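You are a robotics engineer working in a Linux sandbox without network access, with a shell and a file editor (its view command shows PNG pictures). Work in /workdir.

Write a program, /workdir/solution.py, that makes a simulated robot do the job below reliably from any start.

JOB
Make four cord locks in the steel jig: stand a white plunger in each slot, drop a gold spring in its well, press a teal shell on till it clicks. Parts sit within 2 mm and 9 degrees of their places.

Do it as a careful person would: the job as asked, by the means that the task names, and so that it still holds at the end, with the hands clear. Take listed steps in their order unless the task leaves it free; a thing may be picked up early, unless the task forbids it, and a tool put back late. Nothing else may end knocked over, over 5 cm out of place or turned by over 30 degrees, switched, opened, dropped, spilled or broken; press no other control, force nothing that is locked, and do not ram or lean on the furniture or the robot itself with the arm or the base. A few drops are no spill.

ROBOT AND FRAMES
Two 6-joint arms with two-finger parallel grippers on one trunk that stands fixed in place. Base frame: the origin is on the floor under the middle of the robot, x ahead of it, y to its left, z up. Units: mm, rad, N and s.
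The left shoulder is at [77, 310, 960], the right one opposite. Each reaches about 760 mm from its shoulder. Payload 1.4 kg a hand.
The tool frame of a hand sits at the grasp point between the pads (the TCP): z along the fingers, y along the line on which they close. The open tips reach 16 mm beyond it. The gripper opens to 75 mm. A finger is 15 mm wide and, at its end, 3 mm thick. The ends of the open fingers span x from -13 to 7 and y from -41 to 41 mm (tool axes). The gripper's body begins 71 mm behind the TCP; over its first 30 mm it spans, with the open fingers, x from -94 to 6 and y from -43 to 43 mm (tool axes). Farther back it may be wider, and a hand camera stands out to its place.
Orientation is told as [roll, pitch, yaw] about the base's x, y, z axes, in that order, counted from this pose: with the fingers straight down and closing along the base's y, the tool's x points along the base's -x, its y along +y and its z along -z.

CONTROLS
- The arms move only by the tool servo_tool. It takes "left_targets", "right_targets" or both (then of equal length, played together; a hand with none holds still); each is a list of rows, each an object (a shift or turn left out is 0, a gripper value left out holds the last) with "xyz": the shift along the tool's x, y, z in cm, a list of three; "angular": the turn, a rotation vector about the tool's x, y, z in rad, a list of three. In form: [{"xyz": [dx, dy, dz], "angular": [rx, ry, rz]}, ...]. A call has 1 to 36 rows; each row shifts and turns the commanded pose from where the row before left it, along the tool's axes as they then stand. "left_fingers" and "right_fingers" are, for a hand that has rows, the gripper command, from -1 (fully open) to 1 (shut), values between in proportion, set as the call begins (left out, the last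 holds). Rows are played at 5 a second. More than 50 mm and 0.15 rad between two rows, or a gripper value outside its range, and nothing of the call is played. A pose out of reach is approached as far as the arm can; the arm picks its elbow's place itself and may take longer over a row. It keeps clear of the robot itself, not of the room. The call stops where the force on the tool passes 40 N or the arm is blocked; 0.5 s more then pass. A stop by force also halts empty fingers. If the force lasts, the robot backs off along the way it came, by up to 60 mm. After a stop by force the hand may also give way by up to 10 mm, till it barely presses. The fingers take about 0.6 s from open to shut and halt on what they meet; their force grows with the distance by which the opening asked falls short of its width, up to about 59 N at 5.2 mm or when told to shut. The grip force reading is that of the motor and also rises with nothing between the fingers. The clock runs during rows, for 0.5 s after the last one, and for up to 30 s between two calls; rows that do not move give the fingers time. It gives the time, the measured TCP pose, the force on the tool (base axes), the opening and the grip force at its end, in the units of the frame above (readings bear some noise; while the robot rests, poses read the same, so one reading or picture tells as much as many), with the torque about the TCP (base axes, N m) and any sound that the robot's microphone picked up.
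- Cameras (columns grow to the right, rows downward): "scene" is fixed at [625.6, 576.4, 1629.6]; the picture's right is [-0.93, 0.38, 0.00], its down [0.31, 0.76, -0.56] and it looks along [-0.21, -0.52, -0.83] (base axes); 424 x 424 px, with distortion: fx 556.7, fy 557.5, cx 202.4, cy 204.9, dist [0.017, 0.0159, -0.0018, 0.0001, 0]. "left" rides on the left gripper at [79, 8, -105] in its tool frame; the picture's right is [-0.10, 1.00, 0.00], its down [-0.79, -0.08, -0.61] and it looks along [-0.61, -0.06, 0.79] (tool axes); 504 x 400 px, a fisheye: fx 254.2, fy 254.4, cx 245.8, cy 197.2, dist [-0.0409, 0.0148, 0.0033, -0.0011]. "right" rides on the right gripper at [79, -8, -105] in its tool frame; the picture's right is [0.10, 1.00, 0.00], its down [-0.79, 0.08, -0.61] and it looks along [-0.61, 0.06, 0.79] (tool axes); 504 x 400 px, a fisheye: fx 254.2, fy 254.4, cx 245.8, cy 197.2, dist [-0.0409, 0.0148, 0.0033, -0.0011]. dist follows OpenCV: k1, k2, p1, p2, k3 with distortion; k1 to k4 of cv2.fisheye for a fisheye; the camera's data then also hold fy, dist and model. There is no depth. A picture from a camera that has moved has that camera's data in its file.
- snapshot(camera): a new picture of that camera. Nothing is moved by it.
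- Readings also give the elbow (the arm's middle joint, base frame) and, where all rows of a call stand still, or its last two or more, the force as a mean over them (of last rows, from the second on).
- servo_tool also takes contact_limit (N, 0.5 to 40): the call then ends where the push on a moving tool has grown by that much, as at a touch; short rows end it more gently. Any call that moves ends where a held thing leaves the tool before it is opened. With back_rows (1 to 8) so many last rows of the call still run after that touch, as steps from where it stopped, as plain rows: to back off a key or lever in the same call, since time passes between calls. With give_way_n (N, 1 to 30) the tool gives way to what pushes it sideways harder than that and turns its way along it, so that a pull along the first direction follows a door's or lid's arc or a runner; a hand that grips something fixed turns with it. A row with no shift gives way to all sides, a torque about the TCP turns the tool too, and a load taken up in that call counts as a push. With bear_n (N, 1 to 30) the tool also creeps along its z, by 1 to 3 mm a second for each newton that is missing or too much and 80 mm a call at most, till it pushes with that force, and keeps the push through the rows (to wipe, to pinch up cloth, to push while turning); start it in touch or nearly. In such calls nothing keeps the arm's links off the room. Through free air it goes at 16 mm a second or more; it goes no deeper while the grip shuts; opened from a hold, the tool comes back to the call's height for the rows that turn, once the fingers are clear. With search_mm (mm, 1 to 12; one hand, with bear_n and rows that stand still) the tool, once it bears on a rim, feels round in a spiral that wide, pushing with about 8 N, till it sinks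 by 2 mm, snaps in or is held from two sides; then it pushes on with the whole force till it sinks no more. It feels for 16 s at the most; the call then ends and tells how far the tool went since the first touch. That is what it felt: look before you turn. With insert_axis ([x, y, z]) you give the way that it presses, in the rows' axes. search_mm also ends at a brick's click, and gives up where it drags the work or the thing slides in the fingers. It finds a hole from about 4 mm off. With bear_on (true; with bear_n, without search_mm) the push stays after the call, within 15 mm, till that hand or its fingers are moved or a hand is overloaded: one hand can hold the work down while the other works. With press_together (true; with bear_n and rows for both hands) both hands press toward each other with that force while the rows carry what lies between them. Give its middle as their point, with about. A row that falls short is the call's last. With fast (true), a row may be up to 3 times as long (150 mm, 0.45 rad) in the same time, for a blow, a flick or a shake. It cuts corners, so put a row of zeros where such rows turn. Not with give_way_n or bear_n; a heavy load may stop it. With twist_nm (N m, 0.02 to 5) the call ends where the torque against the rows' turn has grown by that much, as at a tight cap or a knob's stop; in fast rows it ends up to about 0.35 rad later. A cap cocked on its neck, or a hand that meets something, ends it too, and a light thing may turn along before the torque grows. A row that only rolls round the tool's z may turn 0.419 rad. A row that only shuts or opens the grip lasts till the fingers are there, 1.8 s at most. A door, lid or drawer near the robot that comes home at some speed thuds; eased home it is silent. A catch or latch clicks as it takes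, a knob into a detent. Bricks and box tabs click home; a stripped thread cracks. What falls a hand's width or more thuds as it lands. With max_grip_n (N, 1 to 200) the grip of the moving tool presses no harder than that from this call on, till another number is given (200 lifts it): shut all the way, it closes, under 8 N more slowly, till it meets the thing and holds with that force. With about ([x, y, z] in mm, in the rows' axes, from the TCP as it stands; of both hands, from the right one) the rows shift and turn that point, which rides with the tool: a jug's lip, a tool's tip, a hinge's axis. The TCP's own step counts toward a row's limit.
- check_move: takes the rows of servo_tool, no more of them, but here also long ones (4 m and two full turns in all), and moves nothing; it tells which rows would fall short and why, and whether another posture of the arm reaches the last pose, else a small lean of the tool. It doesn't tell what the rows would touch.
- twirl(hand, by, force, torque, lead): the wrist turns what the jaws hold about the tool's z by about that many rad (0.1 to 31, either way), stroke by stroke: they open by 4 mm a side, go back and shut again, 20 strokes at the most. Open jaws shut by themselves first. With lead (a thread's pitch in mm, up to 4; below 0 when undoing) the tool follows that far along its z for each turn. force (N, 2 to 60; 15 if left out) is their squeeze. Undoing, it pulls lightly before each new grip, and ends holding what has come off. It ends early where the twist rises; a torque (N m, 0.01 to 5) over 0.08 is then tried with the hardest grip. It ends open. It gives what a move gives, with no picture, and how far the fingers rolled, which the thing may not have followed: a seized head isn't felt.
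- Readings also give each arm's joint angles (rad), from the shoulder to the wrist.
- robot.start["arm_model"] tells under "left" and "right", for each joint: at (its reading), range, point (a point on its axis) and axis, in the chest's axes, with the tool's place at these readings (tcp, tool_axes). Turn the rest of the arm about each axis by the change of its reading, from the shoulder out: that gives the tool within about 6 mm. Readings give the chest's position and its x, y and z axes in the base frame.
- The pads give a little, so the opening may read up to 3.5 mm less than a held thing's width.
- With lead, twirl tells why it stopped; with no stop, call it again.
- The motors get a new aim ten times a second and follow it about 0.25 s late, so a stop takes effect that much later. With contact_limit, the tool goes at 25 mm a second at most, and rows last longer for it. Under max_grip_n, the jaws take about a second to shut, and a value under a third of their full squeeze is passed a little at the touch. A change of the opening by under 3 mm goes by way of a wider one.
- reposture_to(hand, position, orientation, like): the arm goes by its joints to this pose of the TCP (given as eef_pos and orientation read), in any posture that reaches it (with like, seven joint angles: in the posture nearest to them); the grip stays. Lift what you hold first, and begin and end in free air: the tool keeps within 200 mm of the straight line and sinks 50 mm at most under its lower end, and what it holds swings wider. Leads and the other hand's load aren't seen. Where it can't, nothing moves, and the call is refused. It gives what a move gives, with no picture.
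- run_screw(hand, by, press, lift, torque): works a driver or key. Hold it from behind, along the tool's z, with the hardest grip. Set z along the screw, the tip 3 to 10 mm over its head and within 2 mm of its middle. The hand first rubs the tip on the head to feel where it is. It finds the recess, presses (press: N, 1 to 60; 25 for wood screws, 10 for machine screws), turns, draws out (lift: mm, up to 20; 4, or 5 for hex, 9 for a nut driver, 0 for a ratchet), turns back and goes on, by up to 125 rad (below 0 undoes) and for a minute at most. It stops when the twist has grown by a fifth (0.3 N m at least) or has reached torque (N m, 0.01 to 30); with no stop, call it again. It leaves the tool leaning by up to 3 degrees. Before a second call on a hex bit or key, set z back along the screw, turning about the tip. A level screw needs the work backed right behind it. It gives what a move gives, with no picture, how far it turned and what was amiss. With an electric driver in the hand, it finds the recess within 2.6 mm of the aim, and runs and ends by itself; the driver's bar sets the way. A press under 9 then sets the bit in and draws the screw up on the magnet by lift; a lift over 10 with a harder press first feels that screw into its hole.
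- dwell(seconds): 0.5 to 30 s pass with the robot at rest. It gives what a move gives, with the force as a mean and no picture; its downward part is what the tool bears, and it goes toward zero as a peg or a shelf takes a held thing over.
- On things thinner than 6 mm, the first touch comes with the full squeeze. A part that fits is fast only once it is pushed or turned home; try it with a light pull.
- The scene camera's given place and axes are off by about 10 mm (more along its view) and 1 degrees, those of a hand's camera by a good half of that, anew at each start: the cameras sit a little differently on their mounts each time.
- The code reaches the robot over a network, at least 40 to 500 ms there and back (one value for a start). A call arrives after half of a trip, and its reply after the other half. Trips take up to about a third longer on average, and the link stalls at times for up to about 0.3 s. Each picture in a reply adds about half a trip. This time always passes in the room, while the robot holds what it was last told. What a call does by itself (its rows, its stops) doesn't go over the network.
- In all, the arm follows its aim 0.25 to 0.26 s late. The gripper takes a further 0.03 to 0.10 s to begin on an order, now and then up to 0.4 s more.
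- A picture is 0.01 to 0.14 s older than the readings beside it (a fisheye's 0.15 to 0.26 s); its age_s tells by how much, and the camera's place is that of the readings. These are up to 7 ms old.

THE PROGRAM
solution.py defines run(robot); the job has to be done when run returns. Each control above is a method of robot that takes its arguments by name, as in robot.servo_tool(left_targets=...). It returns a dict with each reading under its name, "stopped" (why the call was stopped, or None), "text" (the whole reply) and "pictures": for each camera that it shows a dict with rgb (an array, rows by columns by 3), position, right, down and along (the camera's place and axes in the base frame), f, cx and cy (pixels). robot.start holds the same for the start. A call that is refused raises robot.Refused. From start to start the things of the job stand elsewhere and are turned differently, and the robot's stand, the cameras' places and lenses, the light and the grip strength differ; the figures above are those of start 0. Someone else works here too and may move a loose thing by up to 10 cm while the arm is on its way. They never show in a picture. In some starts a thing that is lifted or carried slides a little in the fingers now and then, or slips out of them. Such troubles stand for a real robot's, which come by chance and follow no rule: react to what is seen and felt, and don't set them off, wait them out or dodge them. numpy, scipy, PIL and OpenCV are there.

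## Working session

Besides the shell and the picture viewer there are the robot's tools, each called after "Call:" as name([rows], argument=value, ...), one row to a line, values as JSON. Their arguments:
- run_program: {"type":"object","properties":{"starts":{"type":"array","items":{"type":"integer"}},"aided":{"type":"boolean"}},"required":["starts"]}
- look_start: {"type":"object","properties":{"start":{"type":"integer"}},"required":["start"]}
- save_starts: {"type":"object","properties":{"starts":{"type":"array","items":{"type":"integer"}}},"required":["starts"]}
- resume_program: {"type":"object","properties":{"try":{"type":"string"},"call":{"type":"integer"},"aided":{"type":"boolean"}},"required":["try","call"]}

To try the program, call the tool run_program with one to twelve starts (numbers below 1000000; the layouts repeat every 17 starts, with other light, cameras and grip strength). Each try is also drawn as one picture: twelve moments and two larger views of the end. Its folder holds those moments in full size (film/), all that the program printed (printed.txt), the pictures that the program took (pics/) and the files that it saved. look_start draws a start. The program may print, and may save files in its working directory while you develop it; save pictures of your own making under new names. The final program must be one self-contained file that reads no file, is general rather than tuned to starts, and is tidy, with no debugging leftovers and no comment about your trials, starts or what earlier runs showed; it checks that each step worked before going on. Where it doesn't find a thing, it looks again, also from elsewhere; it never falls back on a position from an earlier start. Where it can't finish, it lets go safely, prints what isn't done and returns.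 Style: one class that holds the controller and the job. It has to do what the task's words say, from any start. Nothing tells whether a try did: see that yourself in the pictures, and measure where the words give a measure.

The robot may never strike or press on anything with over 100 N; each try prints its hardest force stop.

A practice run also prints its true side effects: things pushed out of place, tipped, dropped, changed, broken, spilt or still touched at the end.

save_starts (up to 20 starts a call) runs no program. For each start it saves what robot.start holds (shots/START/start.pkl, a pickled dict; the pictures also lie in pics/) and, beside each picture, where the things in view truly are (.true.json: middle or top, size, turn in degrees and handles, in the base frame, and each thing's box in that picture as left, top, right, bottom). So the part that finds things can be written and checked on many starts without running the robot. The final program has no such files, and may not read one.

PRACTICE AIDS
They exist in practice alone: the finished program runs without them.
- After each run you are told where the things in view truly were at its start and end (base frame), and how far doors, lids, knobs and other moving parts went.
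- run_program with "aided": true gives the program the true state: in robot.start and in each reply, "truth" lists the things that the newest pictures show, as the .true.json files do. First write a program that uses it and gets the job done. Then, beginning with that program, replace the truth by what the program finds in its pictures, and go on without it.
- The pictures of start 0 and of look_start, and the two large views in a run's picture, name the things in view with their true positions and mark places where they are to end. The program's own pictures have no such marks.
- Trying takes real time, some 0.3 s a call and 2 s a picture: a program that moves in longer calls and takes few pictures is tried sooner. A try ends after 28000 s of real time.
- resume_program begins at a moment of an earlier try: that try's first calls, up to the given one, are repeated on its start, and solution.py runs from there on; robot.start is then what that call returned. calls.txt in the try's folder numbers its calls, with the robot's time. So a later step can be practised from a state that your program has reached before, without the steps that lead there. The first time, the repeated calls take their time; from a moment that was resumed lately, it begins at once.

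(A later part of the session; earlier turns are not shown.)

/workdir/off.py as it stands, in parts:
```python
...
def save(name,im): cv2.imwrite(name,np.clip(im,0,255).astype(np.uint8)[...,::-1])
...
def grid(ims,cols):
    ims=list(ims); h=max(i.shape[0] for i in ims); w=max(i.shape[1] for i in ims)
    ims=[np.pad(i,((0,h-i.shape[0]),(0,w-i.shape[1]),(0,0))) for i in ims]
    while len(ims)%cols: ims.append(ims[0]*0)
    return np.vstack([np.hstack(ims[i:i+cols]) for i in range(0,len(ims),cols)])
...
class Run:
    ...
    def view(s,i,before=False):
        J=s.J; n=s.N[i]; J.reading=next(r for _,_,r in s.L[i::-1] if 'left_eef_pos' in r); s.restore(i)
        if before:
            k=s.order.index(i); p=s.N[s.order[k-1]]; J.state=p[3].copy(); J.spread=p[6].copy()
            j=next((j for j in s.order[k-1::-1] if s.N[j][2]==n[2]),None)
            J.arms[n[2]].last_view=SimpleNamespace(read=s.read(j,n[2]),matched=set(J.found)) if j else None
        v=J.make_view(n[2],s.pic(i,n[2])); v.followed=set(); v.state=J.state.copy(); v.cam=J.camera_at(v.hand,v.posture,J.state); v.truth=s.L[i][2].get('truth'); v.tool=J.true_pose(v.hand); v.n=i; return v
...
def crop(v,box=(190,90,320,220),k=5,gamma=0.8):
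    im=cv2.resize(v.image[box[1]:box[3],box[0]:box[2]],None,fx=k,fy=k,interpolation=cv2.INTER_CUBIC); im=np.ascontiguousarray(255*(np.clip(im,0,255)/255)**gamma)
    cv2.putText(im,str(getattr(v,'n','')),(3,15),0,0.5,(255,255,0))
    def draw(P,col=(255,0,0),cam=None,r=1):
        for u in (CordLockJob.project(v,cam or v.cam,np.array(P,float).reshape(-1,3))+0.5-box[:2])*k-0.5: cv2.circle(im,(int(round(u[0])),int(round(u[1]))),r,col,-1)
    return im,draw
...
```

Call:
run_program(starts=[17,23,31,55,47,44,49], aided=true)

```text
start 17: the program ran to its end; ended at 1758 s after 1088 calls; force stops 0; side effects: none; picture: runs/017_start17/film.png
truly, at the start (base frame, mm): steel jig middle [590.0, -129.0, 750.0], turned -93.0 degrees; white plunger middle [456.0, 313.0, 762.0], turned -59.0 degrees; white plunger middle [487.0, 261.0, 762.0], turned -59.0 degrees; white plunger middle [497.0, 337.0, 762.0], turned -59.0 degrees; white plunger middle [528.0, 286.0, 762.0], turned -59.0 degrees; teal shell middle [479.0, -84.0, 763.0], turned -91.0 degrees; teal shell middle [478.0, -144.0, 763.0], turned -91.0 degrees; teal shell middle [527.0, -84.0, 763.0], turned -91.0 degrees; teal shell middle [526.0, -144.0, 763.0], turned -91.0 degrees; finished teal lock middle [395.0, -70.0, 746.0], turned -78.0 degrees; shell holder middle [503.0, -114.0, 749.0], turned -91.0 degrees; narrow yellow prong middle [368.0, 663.0, 745.0], turned -94.0 degrees; plunger holder middle [492.0, 299.0, 749.0], turned -59.0 degrees
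truly, at the end (base frame, mm): steel jig middle [590.0, -129.0, 750.0], turned -93.0 degrees; white plunger middle [594.0, -60.0, 765.0], turned -93.0 degrees; white plunger middle [592.0, -106.0, 765.0], turned -92.0 degrees; gold spring middle [594.0, -60.0, 771.0], turned 100.0 degrees; white plunger middle [587.0, -198.0, 765.0], turned -93.0 degrees; white plunger middle [589.0, -152.0, 765.0], turned -93.0 degrees; teal shell middle [587.0, -198.0, 773.0], turned -93.0 degrees; teal shell middle [589.0, -152.0, 773.0], turned -93.0 degrees; teal shell middle [527.0, -84.0, 763.0], turned -91.0 degrees; teal shell middle [594.0, -60.0, 773.0], turned -93.0 degrees; plunger holder middle [492.0, 299.0, 749.0], turned -59.0 degrees
END stages [3, 3, 2, 3] calls 1089

start 23: the program ran to its end; ended at 1671 s after 1011 calls; force stops 0; side effects: none; picture: runs/017_start23/film.png
truly, at the start (base frame, mm): steel jig middle [570.0, -79.0, 750.0], turned -176.0 degrees; white plunger middle [441.0, 219.0, 762.0], turned -77.0 degrees; white plunger middle [455.0, 161.0, 762.0], turned -77.0 degrees; white plunger middle [488.0, 230.0, 762.0], turned -77.0 degrees; white plunger middle [502.0, 172.0, 762.0], turned -77.0 degrees; teal shell middle [555.0, -186.0, 763.0], turned -94.0 degrees; teal shell middle [550.0, -246.0, 763.0], turned -94.0 degrees; teal shell middle [603.0, -190.0, 763.0], turned -94.0 degrees; teal shell middle [598.0, -250.0, 763.0], turned -94.0 degrees; spring holder middle [385.0, -7.0, 749.0], turned -113.0 degrees; plunger holder middle [472.0, 196.0, 749.0], turned -77.0 degrees; finished teal lock middle [395.0, -170.0, 746.0], turned -78.0 degrees; lid middle [660.0, 50.0, 799.0], turned 98.0 degrees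; lidded box for finished locks middle [660.0, 50.0, 770.0], turned 98.0 degrees
truly, at the end (base frame, mm): steel jig middle [570.0, -79.0, 750.0], turned -176.0 degrees; white plunger middle [398.0, -68.0, 749.0], turned -53.0 degrees; white plunger middle [639.0, -74.0, 765.0], turned -176.0 degrees; white plunger middle [593.0, -77.0, 765.0], turned 5.0 degrees; white plunger middle [501.0, -84.0, 765.0], turned 4.0 degrees; teal shell middle [555.0, -186.0, 763.0], turned -94.0 degrees; teal shell middle [550.0, -246.0, 763.0], turned -94.0 degrees; teal shell middle [603.0, -190.0, 763.0], turned -94.0 degrees; teal shell middle [598.0, -250.0, 763.0], turned -94.0 degrees; narrow yellow prong middle [368.0, 563.0, 745.0], turned -94.0 degrees; finished teal lock middle [395.0, -170.0, 746.0], turned -78.0 degrees; plunger holder middle [472.0, 196.0, 749.0], turned -77.0 degrees; shell holder middle [576.0, -218.0, 749.0], turned -94.0 degrees
END stages [0, 0, 0, 0] calls 1012

start 31: the program ran to its end; ended at 2545 s after 1455 calls; force stops 0; side effects: none; picture: runs/017_start31/film.png
truly, at the start (base frame, mm): steel jig middle [616.0, -130.0, 750.0], turned -1.0 degrees; white plunger middle [476.0, 114.0, 762.0], turned -76.0 degrees; white plunger middle [491.0, 56.0, 762.0], turned -76.0 degrees; white plunger middle [523.0, 126.0, 762.0], turned -76.0 degrees; white plunger middle [538.0, 67.0, 762.0], turned -76.0 degrees; teal shell middle [566.0, -240.0, 763.0], turned -113.0 degrees; teal shell middle [543.0, -296.0, 763.0], turned -113.0 degrees; teal shell middle [610.0, -259.0, 763.0], turned -113.0 degrees; teal shell middle [587.0, -314.0, 763.0], turned -113.0 degrees; narrow yellow prong middle [418.0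, 513.0, 745.0], turned -94.0 degrees; finished teal lock middle [445.0, -220.0, 746.0], turned -78.0 degrees; plunger holder middle [507.0, 91.0, 749.0], turned -76.0 degrees
truly, at the end (base frame, mm): steel jig middle [616.0, -131.0, 750.0], turned 0.0 degrees; white plunger middle [434.0, -54.0, 749.0], turned -139.0 degrees; gold spring middle [483.0, -57.0, 760.0], turned 80.0 degrees; white plunger middle [639.0, -131.0, 765.0], turned 180.0 degrees; gold spring middle [477.0, -93.0, 760.0], turned 150.0 degrees; white plunger middle [593.0, -131.0, 765.0], turned -180.0 degrees; gold spring middle [471.0, -128.0, 760.0], turned -140.0 degrees; white plunger middle [547.0, -130.0, 765.0], turned 0.0 degrees; gold spring middle [465.0, -164.0, 760.0], turned -70.0 degrees; teal shell middle [566.0, -240.0, 763.0], turned -113.0 degrees; teal shell middle [543.0, -296.0, 763.0], turned -113.0 degrees; teal shell middle [610.0, -259.0, 763.0], turned -113.0 degrees; teal shell middle [587.0, -314.0, 763.0], turned -113.0 degrees; narrow yellow prong middle [418.0, 513.0, 745.0], turned -94.0 degrees; finished teal lock middle [445.0, -220.0, 746.0], turned -78.0 degrees; shell holder middle [576.0, -277.0, 749.0], turned -113.0 degrees
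END stages [0, 0, 0, 0] calls 1456

start 55: the program ran to its end; ended at 1529 s after 851 calls; force stops 3, the hardest at 44 N; side effects: none; picture: runs/017_start55/film.png
truly, at the start (base frame, mm): steel jig middle [248.0, 255.0, 750.0], turned -88.0 degrees; white plunger middle [346.0, 287.0, 762.0], turned -89.0 degrees; white plunger middle [347.0, 227.0, 762.0], turned -89.0 degrees; white plunger middle [394.0, 288.0, 762.0], turned -89.0 degrees; white plunger middle [395.0, 228.0, 762.0], turned -89.0 degrees; teal shell middle [365.0, -39.0, 763.0], turned -79.0 degrees; teal shell middle [377.0, -98.0, 763.0], turned -79.0 degrees; teal shell middle [412.0, -30.0, 763.0], turned -79.0 degrees; teal shell middle [424.0, -89.0, 763.0], turned -79.0 degrees; plunger holder middle [370.0, 258.0, 749.0], turned -89.0 degrees; finished teal lock middle [245.0, -120.0, 746.0], turned -78.0 degrees; shell holder middle [395.0, -64.0, 749.0], turned -79.0 degrees; spring holder middle [325.0, 114.0, 749.0], turned -92.0 degrees; lid middle [510.0, 100.0, 799.0], turned 98.0 degrees; lidded box for finished locks middle [510.0, 100.0, 770.0], turned 98.0 degrees; clear bag of shells middle [597.0, 408.0, 752.0]
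truly, at the end (base frame, mm): steel jig middle [248.0, 255.0, 750.0], turned -88.0 degrees; white plunger middle [251.0, 186.0, 765.0], turned 93.0 degrees; gold spring middle [327.0, 168.0, 760.0], turned 88.0 degrees; white plunger middle [247.0, 278.0, 765.0], turned -88.0 degrees; gold spring middle [326.0, 132.0, 760.0], turned 158.0 degrees; white plunger middle [249.0, 232.0, 765.0], turned -88.0 degrees; gold spring middle [324.0, 96.0, 760.0], turned -132.0 degrees; white plunger middle [393.0, 175.0, 749.0], turned -14.0 degrees; gold spring middle [323.0, 60.0, 760.0], turned -62.0 degrees; teal shell middle [365.0, -39.0, 763.0], turned -79.0 degrees; teal shell middle [377.0, -98.0, 763.0], turned -79.0 degrees; teal shell middle [412.0, -30.0, 763.0], turned -79.0 degrees; teal shell middle [424.0, -89.0, 763.0], turned -79.0 degrees; plunger holder middle [370.0, 258.0, 749.0], turned -89.0 degrees; finished teal lock middle [245.0, -120.0, 746.0], turned -78.0 degrees; clear bag of shells middle [597.0, 408.0, 752.0]
END stages [0, 0, 0, 0] calls 852

start 47: the simulator could not run this start; take another

start 44: the program ran to its end; ended at 1396 s after 903 calls; force stops 1, the hardest at 40 N; side effects: none; picture: runs/017_start44/film.png
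truly, at the start (base frame, mm): steel jig middle [365.0, -10.0, 750.0], turned -90.0 degrees; white plunger middle [302.0, 216.0, 762.0], turned -114.0 degrees; white plunger middle [277.0, 162.0, 762.0], turned -114.0 degrees; white plunger middle [346.0, 197.0, 762.0], turned -114.0 degrees; white plunger middle [321.0, 142.0, 762.0], turned -114.0 degrees; teal shell middle [308.0, -204.0, 763.0], turned -90.0 degrees; teal shell middle [308.0, -264.0, 763.0], turned -90.0 degrees; teal shell middle [356.0, -203.0, 763.0], turned -90.0 degrees; teal shell middle [356.0, -263.0, 763.0], turned -90.0 degrees; plunger holder middle [312.0, 179.0, 749.0], turned -114.0 degrees; spring holder middle [274.0, -7.0, 749.0], turned -91.0 degrees; lid middle [510.0, 50.0, 799.0], turned 98.0 degrees; finished teal lock middle [245.0, -170.0, 746.0], turned -78.0 degrees; shell holder middle [332.0, -233.0, 749.0], turned -90.0 degrees; lidded box for finished locks middle [510.0, 50.0, 770.0], turned 98.0 degrees; ink pad middle [570.0, -250.0, 748.0], turned 90.0 degrees
truly, at the end (base frame, mm): steel jig middle [365.0, -10.0, 750.0], turned -90.0 degrees; white plunger middle [365.0, -33.0, 765.0], turned 90.0 degrees; gold spring middle [275.0, 47.0, 760.0], turned 89.0 degrees; white plunger middle [365.0, 59.0, 765.0], turned -89.0 degrees; gold spring middle [365.0, -34.0, 771.0], turned -150.0 degrees; white plunger middle [365.0, -79.0, 765.0], turned 90.0 degrees; white plunger middle [365.0, 13.0, 765.0], turned -90.0 degrees; gold spring middle [365.0, 13.0, 771.0], turned -16.0 degrees; teal shell middle [308.0, -204.0, 763.0], turned -90.0 degrees; teal shell middle [365.0, -33.0, 773.0], turned -89.0 degrees; teal shell middle [365.0, -79.0, 773.0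], turned -89.0 degrees; teal shell middle [365.0, 13.0, 773.0], turned -90.0 degrees; shell holder middle [332.0, -233.0, 749.0], turned -90.0 degrees; plunger holder middle [312.0, 179.0, 749.0], turned -115.0 degrees; finished teal lock middle [245.0, -170.0, 746.0], turned -78.0 degrees; clear bag of shells middle [597.0, 358.0, 752.0]
END stages [3, 3, 3, 0] calls 904

start 49: the program ran to its end; ended at 2920 s after 1559 calls; force stops 1, the hardest at 40 N; side effects: none; picture: runs/017_start49/film.png
truly, at the start (base frame, mm): steel jig middle [316.0, 336.0, 750.0], turned 97.0 degrees; white plunger middle [431.0, 352.0, 762.0], turned -112.0 degrees; white plunger middle [409.0, 296.0, 762.0], turned -112.0 degrees; white plunger middle [476.0, 333.0, 762.0], turned -112.0 degrees; white plunger middle [453.0, 278.0, 762.0], turned -112.0 degrees; teal shell middle [459.0, 43.0, 763.0], turned -59.0 degrees; teal shell middle [490.0, -9.0, 763.0], turned -59.0 degrees; teal shell middle [500.0, 67.0, 763.0], turned -59.0 degrees; teal shell middle [531.0, 16.0, 763.0], turned -59.0 degrees; plunger holder middle [442.0, 315.0, 749.0], turned -112.0 degrees; spring holder middle [346.0, 135.0, 749.0], turned -94.0 degrees; finished teal lock middle [345.0, -20.0, 746.0], turned -78.0 degrees; lid middle [610.0, 200.0, 799.0], turned 98.0 degrees; lidded box for finished locks middle [610.0, 200.0, 770.0], turned 98.0 degrees; shell holder middle [495.0, 29.0, 749.0], turned -59.0 degrees
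truly, at the end (base frame, mm): steel jig middle [316.0, 336.0, 750.0], turned 97.0 degrees; white plunger middle [307.0, 405.0, 765.0], turned -83.0 degrees; white plunger middle [325.0, 268.0, 765.0], turned 97.0 degrees; white plunger middle [313.0, 359.0, 765.0], turned -84.0 degrees; white plunger middle [561.0, 75.0, 749.0], turned 144.0 degrees; teal shell middle [459.0, 43.0, 763.0], turned -59.0 degrees; teal shell middle [490.0, -9.0, 763.0], turned -59.0 degrees; teal shell middle [500.0, 67.0, 763.0], turned -59.0 degrees; teal shell middle [325.0, 268.0, 773.0], turned -84.0 degrees; plunger holder middle [442.0, 315.0, 749.0], turned -112.0 degrees; spring holder middle [346.0, 135.0, 749.0], turned -94.0 degrees; lid middle [610.0, 200.0, 799.0], turned 98.0 degrees
END stages [3, 0, 0, 0] calls 1560
```

```bash
cd /workdir; for s in 23 31 55; do echo == $s; grep '^!!!\|^PLAN\|^SEEN\|Traceback\|Error' runs/017_start$s/dev.txt | cut -c1-210 | head -30; done
```

```text
== 23
PLAN plunger 2 left end=False tilt=0.35 up=0.35 op=17.0 low=False cost=0.09 slot None (array([436.71,   1.25, 763.95]), np.float64(-0.36)) 2.8s
!!! INSPECT plunger [437.   0. 736.] 100.0 [56, 60, 64, 68] score 1.74 [440.3   9.  750.5] ang [158.  -0.  -1.] tilt 1 TRUE [([440.0, 9.0, 749.0], -20.0, 0)] 5s
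!!! SETTLE [440.3   9.  749.5] ang [158.   0.   0.] tilt 0 TRUE [([440.0, 9.0, 749.0], -20.0, 0)]
PLAN plunger None right end=False tilt=0.44 up=0.44 op=17.0 low=False cost=0.17 slot 2 0.0 1.5s
!!! FOLLOW 73 {'shell', 'spring', 'jig', 'plunger'} 1.92 [-0.22  0.12] [440.    9.1 749.7] ang [158.   0.   0.] tilt 0 TRUE [([440.0, 9.0, 749.0], -20.0, 0)]
!!! FOLLOW 75 {'shell', 'spring', 'jig', 'plunger'} 1.87 [ 1.34 -0.5 ] [441.5   8.8 748.7] ang [158.   0.   0.] tilt 0 TRUE [([440.0, 9.0, 749.0], -20.0, 0)]
SEEN plunger 121 0.70 [0.52] [593.  -76.1 765. ] ang [ 6.  5. -4.] tilt 6 TRUE [([593.0, -77.0, 765.0], 5.0, 0), ([593.0, -78.0, 765.0], 5.0, 0)]
!!! Setback: no plunger is seen at slot 3.
!!! INSPECT plunger [593. -89. 752.] 100.0 [127, 131] score 1.08 [593.1 -77.4 764.5] ang [-179.    4.   -4.] tilt 6 TRUE [([593.0, -77.0, 765.0], 5.0, 0)] 3s
!!! INSPECT plunger [743. -89. 752.] 100.0 [] score 0.00 None 0s
!!! INSPECT plunger [668.  41. 752.] 100.0 [136, 140] score 1.06 [631.2  -2.8 752.2] ang [  99.   -6. -177.] tilt 173 TRUE [] 3s
!!! INSPECT plunger [632. -15. 750.] 20.0 [145, 149] score 0.72 [638.6 -20.7 762.2] ang [ -8.   0. 178.] tilt 178 TRUE [] 2s
!!! INSPECT plunger [518.  41. 752.] 100.0 [154, 158] score 1.01 [508.6 157.5 760.1] ang [ 83.  98. 109.] tilt 87 TRUE [([502.0, 172.0, 762.0], -77.0, 0)] 3s
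!!! INSPECT plunger [512. 148. 758.] 20.0 [162, 166, 170, 174] score 0.78 [513.2 152.1 751.5] ang [ 16.  -9. 166.] tilt 164 TRUE [([502.0, 172.0, 762.0], -77.0, 0)] 4s
!!! INSPECT plunger [443. -89. 752.] 100.0 [179, 183, 187, 191] score 0.98 [484.7 -76.3 761.5] ang [-2. 93. 91.] tilt 90 TRUE [] 5s
!!! INSPECT plunger [483. -86. 760.] 20.0 [195, 199, 203, 207] score 1.05 [487.8 -65.3 753. ] ang [-179.   -4.  176.] tilt 174 TRUE [] 5s
!!! INSPECT plunger [ 518. -219.  752.] 100.0 [211, 215, 219, 223] score 1.00 [ 488.  -103.3  769. ] ang [180.   9.  19.] tilt 21 TRUE [] 5s
!!! INSPECT plunger [ 485. -115.  767.] 20.0 [227, 231, 235, 239] score 0.88 [ 494.  -103.8  769. ] ang [-175.    1.  171.] tilt 171 TRUE [] 5s
!!! INSPECT plunger [ 668. -219.  752.] 100.0 [243, 247] score 1.00 [ 582.8 -166.8  749.8] ang [ -8.  -1. 180.] tilt 179 TRUE [] 3s
!!! INSPECT plunger [ 578. -181.  749.] 20.0 [251, 255] score 1.01 [ 585.8 -166.5  749.4] ang [ 170.   -3. -177.] tilt 176 TRUE [] 2s
!!! INSPECT plunger [569. -90. 759.] 100.0 [259, 263] score 1.13 [654.3 -82.  758.5] ang [128.  88. 149.] tilt 92 TRUE [] 3s
!!! INSPECT plunger [652. -98. 758.] 20.0 [267, 271] score 0.96 [653.3 -90.1 757.2] ang [-167.    6.  144.] tilt 143 TRUE [] 2s
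!!! INSPECT plunger [475. 188. 756.] 100.0 [276, 280, 284, 288] score 0.86 [519.  162.7 750.6] ang [-86.   0. 174.] tilt 174 TRUE [([502.0, 172.0, 762.0], -77.0, 0)] 5s
!!! INSPECT plunger [385. -14. 756.] 100.0 [293, 297, 301, 305] score 0.92 [484.4 -75.3 761. ] ang [-108.   83. -159.] tilt 96 TRUE [] 5s
!!! INSPECT plunger [ 572. -229.  756.] 100.0 [309, 313] score 0.96 [ 585.4 -166.7  750. ] ang [ 172.   -6. -176.] tilt 173 TRUE [] 3s
!!! INSPECT plunger [ 581. -180.  750.] 20.0 [317, 321] score 1.01 [ 579.7 -166.3  749.6] ang [ 169.   -2. -179.] tilt 177 TRUE [] 2s
!!! Setback: a plunger is lost.
PLAN plunger 1 right end=False tilt=0.76 up=0.76 op=17.0 low=False cost=1.33 slot 3 0.0 0.5s
SEEN plunger 360 0.47 [0.] [638.6 -74.6 765.3] ang [ 3. -5. -6.] tilt 7 TRUE [([639.0, -74.0, 765.0], -176.0, 10), ([640.0, -74.0, 767.0], -175.0, 1)]
!!! Setback: no plunger is seen at slot 4.
== 31
PLAN plunger 2 left end=False tilt=0.26 up=0.26 op=17.0 low=False cost=0.04 slot None (array([449.24,  -7.75, 766.48]), np.float64(-1.24)) 3.0s
!!! INSPECT plunger [450. -10. 738.] 100.0 [52, 56, 60, 64] score 1.83 [442.9  -5.4 751.7] ang [-70.  -1.   3.] tilt 3 TRUE [([443.0, -6.0, 749.0], -69.0, 0)] 5s
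!!! SETTLE [442.9  -5.4 749.5] ang [-70.   0.   0.] tilt 0 TRUE [([443.0, -6.0, 749.0], -69.0, 0)]
PLAN plunger None right end=False tilt=0.44 up=0.44 op=17.0 low=False cost=0.17 slot 2 3.141592653589793 1.4s
!!! FOLLOW 68 {'plunger'} 1.74 [-0.51  0.47] [442.5  -5.  749.4] ang [-70.   0.   0.] tilt 0 TRUE [([443.0, -6.0, 749.0], -69.0, 0)]
!!! FOLLOW 70 {'plunger'} 1.79 [ 0.38 -0.31] [442.8  -5.5 749.2] ang [-70.   0.   0.] tilt 0 TRUE [([443.0, -6.0, 749.0], -69.0, 0)]
SEEN plunger 99 0.90 [0.42] [ 593.4 -128.3  763.7] ang [-179.   -3.   -5.] tilt 5 TRUE [([593.0, -130.0, 764.0], 179.0, 1), ([593.0, -130.0, 765.0], 179.0, 0)]
!!! Setback: no plunger is seen at slot 3.
!!! INSPECT plunger [ 597. -139.  754.] 100.0 [105, 109] score 1.17 [ 701.5 -133.5  759.8] ang [103. 101. 162.] tilt 79 TRUE [] 3s
!!! INSPECT plunger [ 704. -144.  760.] 20.0 [113, 117] score 1.09 [ 694.3 -143.8  761.6] ang [ 65.  96. 118.] tilt 87 TRUE [] 3s
!!! INSPECT plunger [ 747. -139.  754.] 100.0 [] score 0.00 None 0s
!!! INSPECT plunger [672.  -9. 754.] 100.0 [] score 0.00 None 0s
!!! INSPECT plunger [522.  -9. 754.] 100.0 [121, 125] score 1.17 [489.5 -45.6 749.9] ang [-16.  -0. 168.] tilt 168 TRUE [] 3s
!!! INSPECT plunger [493. -52. 750.] 20.0 [129, 133, 137, 141] score 0.94 [482.4 -45.4 750.7] ang [170.   1. 175.] tilt 175 TRUE [] 5s
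!!! INSPECT plunger [ 447. -139.  754.] 100.0 [145, 149, 153, 157] score 0.96 [482.2 -45.  750.5] ang [-11.  -1. 180.] tilt 179 TRUE [] 5s
!!! INSPECT plunger [486. -51. 751.] 20.0 [161, 165, 169, 173] score 0.93 [487.9 -46.6 752. ] ang [ 165.   -0. -167.] tilt 167 TRUE [] 5s
!!! INSPECT plunger [ 522. -269.  754.] 100.0 [178, 182, 186, 190] score 0.96 [ 530.1 -302.6  758. ] ang [-100.   79.  165.] tilt 101 TRUE [] 5s
!!! INSPECT plunger [ 531. -311.  758.] 20.0 [194, 198, 202, 206] score 0.94 [ 530.2 -302.9  758.6] ang [-68.  83. 134.] tilt 95 TRUE [] 5s
!!! INSPECT plunger [ 672. -269.  754.] 100.0 [210, 214] score 0.94 [ 593.4 -227.9  749.4] ang [-25.   2. 180.] tilt 178 TRUE [] 3s
!!! INSPECT plunger [ 619. -139.  761.] 100.0 [218, 222] score 1.20 [ 705.9 -121.5  753.5] ang [ -84.    6. -175.] tilt 172 TRUE [] 3s
!!! INSPECT plunger [ 709. -131.  753.] 20.0 [] score 0.00 None 0s
!!! INSPECT plunger [513.  84. 759.] 100.0 [227, 231, 235, 239] score 0.95 [490.4  33.5 750.1] ang [  12.   12. -179.] tilt 168 TRUE [([491.0, 55.0, 762.0], -75.0, 0)] 5s
!!! INSPECT plunger [ 477. -117.  759.] 100.0 [244, 248, 252, 256] score 1.06 [482.3 -44.8 749.6] ang [-11.  -3. 180.] tilt 177 TRUE [] 5s
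!!! INSPECT plunger [486. -50. 749.] 20.0 [260, 264, 268, 272] score 0.93 [488.2 -46.7 752.3] ang [ 165.    0. -166.] tilt 166 TRUE [] 4s
!!! INSPECT plunger [ 576. -286.  759.] 100.0 [276, 280] score 1.10 [ 529.8 -302.7  758.3] ang [-86.  78. 152.] tilt 100 TRUE [] 3s
!!! INSPECT plunger [ 530. -310.  759.] 20.0 [284, 288, 292, 296] score 0.91 [ 530.2 -302.7  758.5] ang [-49.  84. 114.] tilt 92 TRUE [] 4s
!!! Setback: a plunger is lost.
PLAN plunger 1 right end=False tilt=0.68 up=0.68 op=17.0 low=False cost=1.14 slot 1 3.141592653589793 0.5s
SEEN plunger 347 0.54 [0.11] [ 638.6 -130.3  764.5] ang [-175.   -2.   -5.] tilt 5 TRUE [([639.0, -130.0, 765.0], 179.0, 0), ([639.0, -130.0, 766.0], 179.0, 1)]
!!! Setback: no plunger is seen at slot 2.
== 55
PLAN plunger 1 left end=False tilt=0.17 up=0.17 op=17.0 low=False cost=0.03 slot 2 3.141592653589793 0.8s
SEEN plunger 51 0.64 [0.63] [247.2 278.5 763.8] ang [94. -3. -0.] tilt 4 TRUE [([247.0, 278.0, 764.0], -88.0, 1), ([247.0, 278.0, 765.0], -88.0, 0)]
!!! Setback: no plunger is seen at slot 3.
!!! INSPECT plunger [248. 275. 754.] 100.0 [57, 61] score 1.16 [263.4 174.5 760.9] ang [ -4.  98. -88.] tilt 90 TRUE [] 3s
!!! INSPECT plunger [264. 171. 760.] 20.0 [63, 67, 71] score 1.22 [240.3 165.5 753.7] ang [   2.   15. -176.] tilt 164 TRUE [] 4s
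!!! SETTLE [240.3 165.5 753.7] ang [   2.   15. -176.] tilt 164 TRUE []
!!! Setback: no way is found to bring a plunger to slot 3.
!!! INSPECT plunger [240. 162. 754.] 100.0 [75, 79] score 1.27 [250.1 162.1 754.5] ang [-178.   21. -177.] tilt 159 TRUE [] 3s
!!! SETTLE [250.1 162.1 754.5] ang [-178.   21. -177.] tilt 159 TRUE []
!!! Setback: no way is found to bring a plunger to slot 3.
!!! INSPECT plunger [249. 159. 754.] 100.0 [84, 88] score 1.20 [229.6 182.1 752.3] ang [ -94.  -10. -177.] tilt 169 TRUE [] 3s
!!! INSPECT plunger [399. 159. 754.] 100.0 [93, 97, 101, 105] score 0.98 [472.8 158.5 751.8] ang [-130.   14.  147.] tilt 144 TRUE [] 5s
!!! INSPECT plunger [471. 151. 752.] 20.0 [109, 113, 117, 121] score 0.91 [495.9 179.8 766.4] ang [  9. -26. 155.] tilt 145 TRUE [] 4s
!!! INSPECT plunger [324. 288. 754.] 100.0 [125, 129, 133, 137] score 1.12 [226.7 321.  753.2] ang [-87.   2. 174.] tilt 174 TRUE [] 6s
!!! INSPECT plunger [226. 317. 754.] 20.0 [] score 0.00 None 0s
!!! INSPECT plunger [174. 288. 754.] 100.0 [] score 0.00 None 0s
!!! INSPECT plunger [ 99. 159. 754.] 100.0 [] score 0.00 None 0s
!!! INSPECT plunger [174.  29. 754.] 100.0 [142] score 0.00 None 0s
!!! INSPECT plunger [324.  29. 754.] 100.0 [147, 151, 155, 159] score 0.93 [354.9 -29.3 758.7] ang [61. 96. 43.] tilt 94 TRUE [] 5s
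!!! INSPECT plunger [248. 251. 760.] 100.0 [163, 167] score 1.29 [261.5 165.4 753.6] ang [-171.   -1. -173.] tilt 173 TRUE [] 3s
!!! INSPECT plunger [259. 162. 754.] 20.0 [171, 175, 179] score 1.15 [240.8 167.3 754.7] ang [179. -28. 176.] tilt 151 TRUE [] 4s
!!! INSPECT plunger [370. 253. 758.] 100.0 [183, 187, 191, 195] score 0.90 [407.9 302.1 750. ] ang [ 91.  -1. 176.] tilt 176 TRUE [([394.0, 288.0, 762.0], -89.0, 0)] 5s
!!! INSPECT plunger [323. 110. 758.] 100.0 [200, 204, 208, 212] score 1.09 [230.3 182.5 752.5] ang [-92.  -9. 180.] tilt 171 TRUE [] 5s
!!! INSPECT plunger [228. 179. 753.] 20.0 [216] score 0.00 None 0s
!!! INSPECT plunger [391. -70. 758.] 100.0 [221, 225, 229, 233] score 0.98 [355.5 -29.2 758.2] ang [-110.   80. -148.] tilt 99 TRUE [] 5s
!!! INSPECT plunger [351. -34. 759.] 20.0 [238, 242, 246, 250] score 0.97 [355.3 -29.2 758.8] ang [-140.   86. -120.] tilt 92 TRUE [] 5s
!!! Setback: a plunger is lost.
PLAN plunger 3 left end=False tilt=0.44 up=0.44 op=17.0 low=False cost=0.25 slot 0 3.141592653589793 0.5s
SEEN plunger 291 0.54 [0.78] [249.9 186.5 764.9] ang [95.  2. -0.] tilt 2 TRUE [([251.0, 186.0, 765.0], 92.0, 0), ([251.0, 186.0, 764.0], 92.0, 1)]
!!! Setback: no plunger is seen at slot 1.
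```

```bash
cd /workdir; for s in 17 23 31 55 44 49; do echo == $s; grep '^SEEN' runs/017_start$s/dev.txt | cut -c1-150 ; done; cat off.py; cat o3.py; ls runs/017_start23 runs/017_start23/pics | head -20
```

```text
== 17
SEEN plunger 305 1.49 [0.05] [ 591.9 -150.5  763.7] ang [87. -3.  2.] tilt 3 TRUE [([589.0, -152.0, 765.0], -93.0, 0), ([589.0, -152.0, 766.0], -94.0,
SEEN plunger 504 1.34 [0.33] [ 593.6 -105.1  764. ] ang [88. -0.  1.] tilt 1 TRUE [([591.0, -106.0, 765.0], -92.0, 0), ([591.0, -106.0, 766.0], -92.0,
SEEN plunger 605 1.20 [0.53] [593.8 -59.9 765.2] ang [83.  0.  6.] tilt 6 TRUE [([594.0, -60.0, 765.0], -92.0, 0)]
SEEN plunger 693 1.57 [] [ 590.3 -197.1  763.7] ang [93. -7. -4.] tilt 8 TRUE [([587.0, -198.0, 765.0], -93.0, 0), ([587.0, -198.0, 766.0], -92.0, 1)]
SEEN spring 739 0.39 [0.01] [ 591.4 -107.8  771.3] ang [85.  3. -5.] tilt 6 TRUE [([591.0, -107.0, 771.0], 59.0, 0), ([591.0, -106.0, 778.0], 47.0, 0)
SEEN spring 787 0.26 [0.02] [ 586.9 -198.3  772.3] ang [89. -2.  6.] tilt 6 TRUE [([587.0, -198.0, 771.0], 178.0, 0), ([585.0, -199.0, 779.0], -178.0,
SEEN spring 851 0.50 [0.] [594.5 -60.3 771.2] ang [86. -4.  3.] tilt 5 TRUE [([594.0, -60.0, 771.0], 100.0, 0), ([594.0, -61.0, 776.0], 108.0, 1)]
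SEEN spring 902 0.78 [] [ 588.4 -152.   772.6] ang [88. -8.  1.] tilt 8 TRUE [([589.0, -152.0, 771.0], -104.0, 0), ([591.0, -152.0, 778.0], -107.0, 3)
SEEN shell 943 1.30 [0.51] [ 587.2 -197.5  772.9] ang [85. -8.  3.] tilt 9 TRUE [([587.0, -198.0, 773.0], -93.0, 0), ([587.0, -198.0, 774.0], -93.0, 2
SEEN shell 1009 1.34 [0.35] [594.2 -60.  773. ] ang [95. -8.  1.] tilt 8 TRUE [([594.0, -60.0, 774.0], -93.0, 3), ([594.0, -59.0, 773.0], -93.0, 3)]
SEEN shell 1085 1.24 [0.4] [ 588.6 -151.7  773.3] ang [87. -5. -0.] tilt 5 TRUE [([589.0, -152.0, 773.0], -93.0, 0), ([590.0, -151.0, 773.0], -93.0, 5
== 23
SEEN plunger 121 0.70 [0.52] [593.  -76.1 765. ] ang [ 6.  5. -4.] tilt 6 TRUE [([593.0, -77.0, 765.0], 5.0, 0), ([593.0, -78.0, 765.0], 5.0, 0)]
SEEN plunger 360 0.47 [0.] [638.6 -74.6 765.3] ang [ 3. -5. -6.] tilt 7 TRUE [([639.0, -74.0, 765.0], -176.0, 10), ([640.0, -74.0, 767.0], -175.0, 1)]
SEEN plunger 578 0.54 [0.62] [547.7 -80.1 763.9] ang [2. 2. 1.] tilt 2 TRUE [([547.0, -80.0, 765.0], 4.0, 0), ([547.0, -80.0, 766.0], 4.0, 1)]
SEEN plunger 853 0.41 [0.31] [500.6 -83.9 765.1] ang [ 3. -1. -5.] tilt 5 TRUE [([501.0, -84.0, 765.0], 4.0, 1), ([502.0, -84.0, 765.0], 4.0, 0)]
== 31
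SEEN plunger 99 0.90 [0.42] [ 593.4 -128.3  763.7] ang [-179.   -3.   -5.] tilt 5 TRUE [([593.0, -130.0, 764.0], 179.0, 1), ([593.0, -130.0, 765.0], 1
SEEN plunger 347 0.54 [0.11] [ 638.6 -130.3  764.5] ang [-175.   -2.   -5.] tilt 5 TRUE [([639.0, -130.0, 765.0], 179.0, 0), ([639.0, -130.0, 766.0], 
SEEN plunger 949 0.57 [0.39] [ 592.1 -130.   764.9] ang [-178.   -3.    4.] tilt 5 TRUE [([593.0, -131.0, 765.0], -180.0, 0), ([594.0, -131.0, 765.0],
SEEN plunger 986 0.89 [-0.05] [ 549.9 -132.1  764.9] ang [-179.   -9.    3.] tilt 10 TRUE [([547.0, -130.0, 765.0], -1.0, 0), ([547.0, -130.0, 766.0],
== 55
SEEN plunger 51 0.64 [0.63] [247.2 278.5 763.8] ang [94. -3. -0.] tilt 4 TRUE [([247.0, 278.0, 764.0], -88.0, 1), ([247.0, 278.0, 765.0], -88.0, 0)]
SEEN plunger 291 0.54 [0.78] [249.9 186.5 764.9] ang [95.  2. -0.] tilt 2 TRUE [([251.0, 186.0, 765.0], 92.0, 0), ([251.0, 186.0, 764.0], 92.0, 1)]
SEEN plunger 607 0.67 [1.05] [247.7 232.1 763. ] ang [92.  3. -2.] tilt 4 TRUE [([249.0, 232.0, 765.0], -88.0, 0), ([249.0, 233.0, 767.0], -89.0, 1)]
== 44
SEEN plunger 57 1.00 [0.97] [364.8 -32.9 763.5] ang [95.  5.  3.] tilt 6 TRUE [([365.0, -33.0, 764.0], 91.0, 0), ([365.0, -33.0, 765.0], 91.0, 0)]
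SEEN plunger 101 1.13 [0.58] [364.8 -80.1 763.3] ang [94.  7. -0.] tilt 7 TRUE [([365.0, -79.0, 765.0], 91.0, 0), ([365.0, -79.0, 766.0], 91.0, 0)]
SEEN plunger 138 1.02 [0.64] [364.6  12.4 763.5] ang [95.  8.  3.] tilt 9 TRUE [([365.0, 13.0, 765.0], -89.0, 0), ([365.0, 13.0, 767.0], -89.0, 0)]
SEEN plunger 185 0.86 [] [366.2  58.5 763.8] ang [90. -8. -2.] tilt 8 TRUE [([365.0, 59.0, 765.0], -89.0, 0), ([365.0, 59.0, 766.0], -89.0, 1)]
SEEN spring 692 0.84 [0.17] [365.2  13.2 773. ] ang [92. -4.  0.] tilt 4 TRUE [([365.0, 13.0, 771.0], -15.0, 0), ([365.0, 13.0, 776.0], -15.0, 0)]
SEEN spring 731 0.79 [0.09] [364.5 -78.9 772.1] ang [93.  2.  5.] tilt 6 TRUE [([365.0, -79.0, 771.0], -92.0, 0), ([364.0, -78.0, 778.0], -79.0, 0)]
SEEN spring 766 0.77 [] [364.4 -33.7 772.6] ang [91.  3.  3.] tilt 5 TRUE [([365.0, -33.0, 771.0], -149.0, 0), ([365.0, -33.0, 777.0], -160.0, 0)]
SEEN shell 812 1.35 [0.2] [365.3 -33.7 773.1] ang [93.  1.  3.] tilt 3 TRUE [([365.0, -33.0, 773.0], -89.0, 0), ([365.0, -33.0, 774.0], -89.0, 1)]
SEEN shell 853 1.34 [0.17] [364.6  12.3 773.6] ang [93.  7. -1.] tilt 7 TRUE [([365.0, 13.0, 774.0], -89.0, 1), ([365.0, 13.0, 773.0], -90.0, 0)]
SEEN shell 900 1.35 [] [365.4 -79.7 773.2] ang [93.  1.  1.] tilt 1 TRUE [([365.0, -79.0, 773.0], -89.0, 0), ([365.0, -79.0, 774.0], -89.0, 1)]
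== 49
SEEN plunger 58 0.76 [0.63] [313.6 358.7 764.3] ang [95. -5. -4.] tilt 6 TRUE [([313.0, 359.0, 764.0], -84.0, 1), ([313.0, 359.0, 765.0], -84.0, 0)]
SEEN plunger 574 0.89 [0.] [309.3 404.5 764.1] ang [93. -9. -1.] tilt 9 TRUE [([307.0, 405.0, 765.0], -84.0, 0), ([307.0, 405.0, 766.0], -84.0, 1)]
SEEN plunger 912 0.92 [0.77] [323.5 268.1 764.7] ang [95.  9.  2.] tilt 10 TRUE [([325.0, 268.0, 765.0], 96.0, 0), ([325.0, 268.0, 764.0], 96.0, 0)]
SEEN spring 1512 0.64 [] [324.3 267.5 772.5] ang [99. -8.  4.] tilt 9 TRUE [([324.0, 268.0, 771.0], 37.0, 0), ([324.0, 269.0, 778.0], 37.0, 1)]
SEEN shell 1556 1.29 [] [323.5 268.3 772.8] ang [96.  9. -1.] tilt 9 TRUE [([325.0, 268.0, 773.0], -84.0, 0), ([325.0, 267.0, 773.0], -84.0, 1)]
import pickle, json, glob, copy, sys, numpy as np, cv2, time
from types import SimpleNamespace
import job
from job import *
np.set_printoptions(suppress=True,linewidth=200,precision=2)
def save(name,im): cv2.imwrite(name,np.clip(im,0,255).astype(np.uint8)[...,::-1])
def mk(st): return CordLockJob(SimpleNamespace(start=st))
def grid(ims,cols):
    ims=list(ims); h=max(i.shape[0] for i in ims); w=max(i.shape[1] for i in ims)
    ims=[np.pad(i,((0,h-i.shape[0]),(0,w-i.shape[1]),(0,0))) for i in ims]
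    while len(ims)%cols: ims.append(ims[0]*0)
    return np.vstack([np.hstack(ims[i:i+cols]) for i in range(0,len(ims),cols)])
class U(pickle.Unpickler):
    def find_class(s,m,n): return getattr(job,n) if m.startswith('<') else super().find_class(m,n)
class Run:
    def __init__(s,name):
        s.dir=sorted(glob.glob(f'runs/{name}')+glob.glob(f'runs/{name}_*'))[0]; s.L=pickle.load(open(s.dir+'/log.pkl','rb')); s.N={}; s.order=[]
        for n in U(open(s.dir+'/notes.pkl','rb')).load():
            if n[0]=='look': s.N[n[1]]=n; s.order.append(n[1])
        s.J=mk(s.L[0][2]); s.snaps=[i for i,l in enumerate(s.L) if l[0]=='snapshot']
        s.files=sorted((f for f in glob.glob(s.dir+'/pics/*.png') if int(f.split('/')[-1].split('_')[0])),key=lambda f:int(f.split('/')[-1].split('_')[0]))
        if len(s.files)!=len(s.snaps): print('pics',len(s.files),'snaps',len(s.snaps))
    def pic(s,i,cam):
        p=dict(s.L[i][2]['pictures'][cam])
        if 'rgb' not in p: p['rgb']=cv2.imread(s.files[s.snaps.index(i)])[...,::-1]
        return p
    def restore(s,i):
        J=s.J; n=s.N[i]; J.state=n[3].copy(); J.spread=n[6].copy(); a=J.arms[n[2]]; a.mount=n[4]; a.command=n[5]
        J.stages,J.stock,a.held,J.found=copy.deepcopy(n[7][:4])
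    def view(s,i,before=False):
        J=s.J; n=s.N[i]; J.reading=next(r for _,_,r in s.L[i::-1] if 'left_eef_pos' in r); s.restore(i)
        if before:
            k=s.order.index(i); p=s.N[s.order[k-1]]; J.state=p[3].copy(); J.spread=p[6].copy()
            j=next((j for j in s.order[k-1::-1] if s.N[j][2]==n[2]),None)
            J.arms[n[2]].last_view=SimpleNamespace(read=s.read(j,n[2]),matched=set(J.found)) if j else None
        v=J.make_view(n[2],s.pic(i,n[2])); v.followed=set(); v.state=J.state.copy(); v.cam=J.camera_at(v.hand,v.posture,J.state); v.truth=s.L[i][2].get('truth'); v.tool=J.true_pose(v.hand); v.n=i; return v
    def read(s,i,hand):
        J=s.J; old=J.reading; J.reading=next(r for _,_,r in s.L[i::-1] if 'left_eef_pos' in r); p=J.read_pose(hand); J.reading=old; return p
def crop(v,box=(190,90,320,220),k=5,gamma=0.8):
    im=cv2.resize(v.image[box[1]:box[3],box[0]:box[2]],None,fx=k,fy=k,interpolation=cv2.INTER_CUBIC); im=np.ascontiguousarray(255*(np.clip(im,0,255)/255)**gamma)
    cv2.putText(im,str(getattr(v,'n','')),(3,15),0,0.5,(255,255,0))
    def draw(P,col=(255,0,0),cam=None,r=1):
        for u in (CordLockJob.project(v,cam or v.cam,np.array(P,float).reshape(-1,3))+0.5-box[:2])*k-0.5: cv2.circle(im,(int(round(u[0])),int(round(u[1]))),r,col,-1)
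    return im,draw
def boxpts(L,W,H,step=1.5):
    o=outline(L+4,W+4,step)[0]*[L/(L+4),W/(W+4),1]; c=np.array([(a*L/2,b*W/2,z) for a in (-1,1) for b in (-1,1) for z in np.arange(0,H,step)])
    return np.vstack([o,o+H*UP,c])
def overlay(R,i,box=(100,0,400,260),k=2,v=None):
    J=R.J; v=v or R.view(i); v.cam=J.camera_at(v.hand,v.posture,J.state); im,d=crop(v,box,k)
    for n in J.found:
        cam=J.camera_on(v,n,J.state); e=J.visible_edges(v,n,cam).model
        if len(e[0])<5: continue
        m,ac,st=J.find_edges(v,cam,e,3); d(e[0],cam=cam)
        for u in (m[st>2.5]+0.5-box[:2])*k-0.5: cv2.circle(im,(int(round(u[0])),int(round(u[1]))),1,(0,255,0),-1)
    a=J.arms[v.hand]
    if a.held: p=compose(J.true_pose(v.hand),a.held.pose); d(p[0]+boxpts(*PARTS[a.held.name][:3],2)@p[1].T,(0,0,255))
    return im
from off import *
R=Run(sys.argv[1]); save('pics/m.png',grid([overlay(R,int(i),(40,0,460,300),1.5) for i in sys.argv[2:]],2))
runs/017_start23:
calls.txt
dev.txt
film
film.png
log.pkl
notes.pkl
pics
printed.txt
solution.py

runs/017_start23/pics:
000_left.json
000_left.png
000_right.json
000_right.png
000_scene.json
000_scene.png
002_left.json
002_left.png
```

```bash
cd /workdir; cat > s1.py <<'E'
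from off import *
import re
kind=sys.argv[1]; ims=[]
for run in sys.argv[2:]:
    R=Run(run); J=R.J
    for l in open(R.dir+'/dev.txt'):
        m=re.match(r'SEEN (\w+) (\d+) ([\d.-]+)',l)
        if m and m[1]==kind:
            v=R.view(int(m[2])); im,d=crop(v,(190,100,310,220),2,1.0); cv2.putText(im,run[-2:]+' '+m[3],(50,15),0,0.5,(255,0,0)); ims.append(im)
save('pics/m.png',grid(ims,6))
E
python3 s1.py plunger 017_start{17,23,31,55,44,49}
```

```text
(no output)
```

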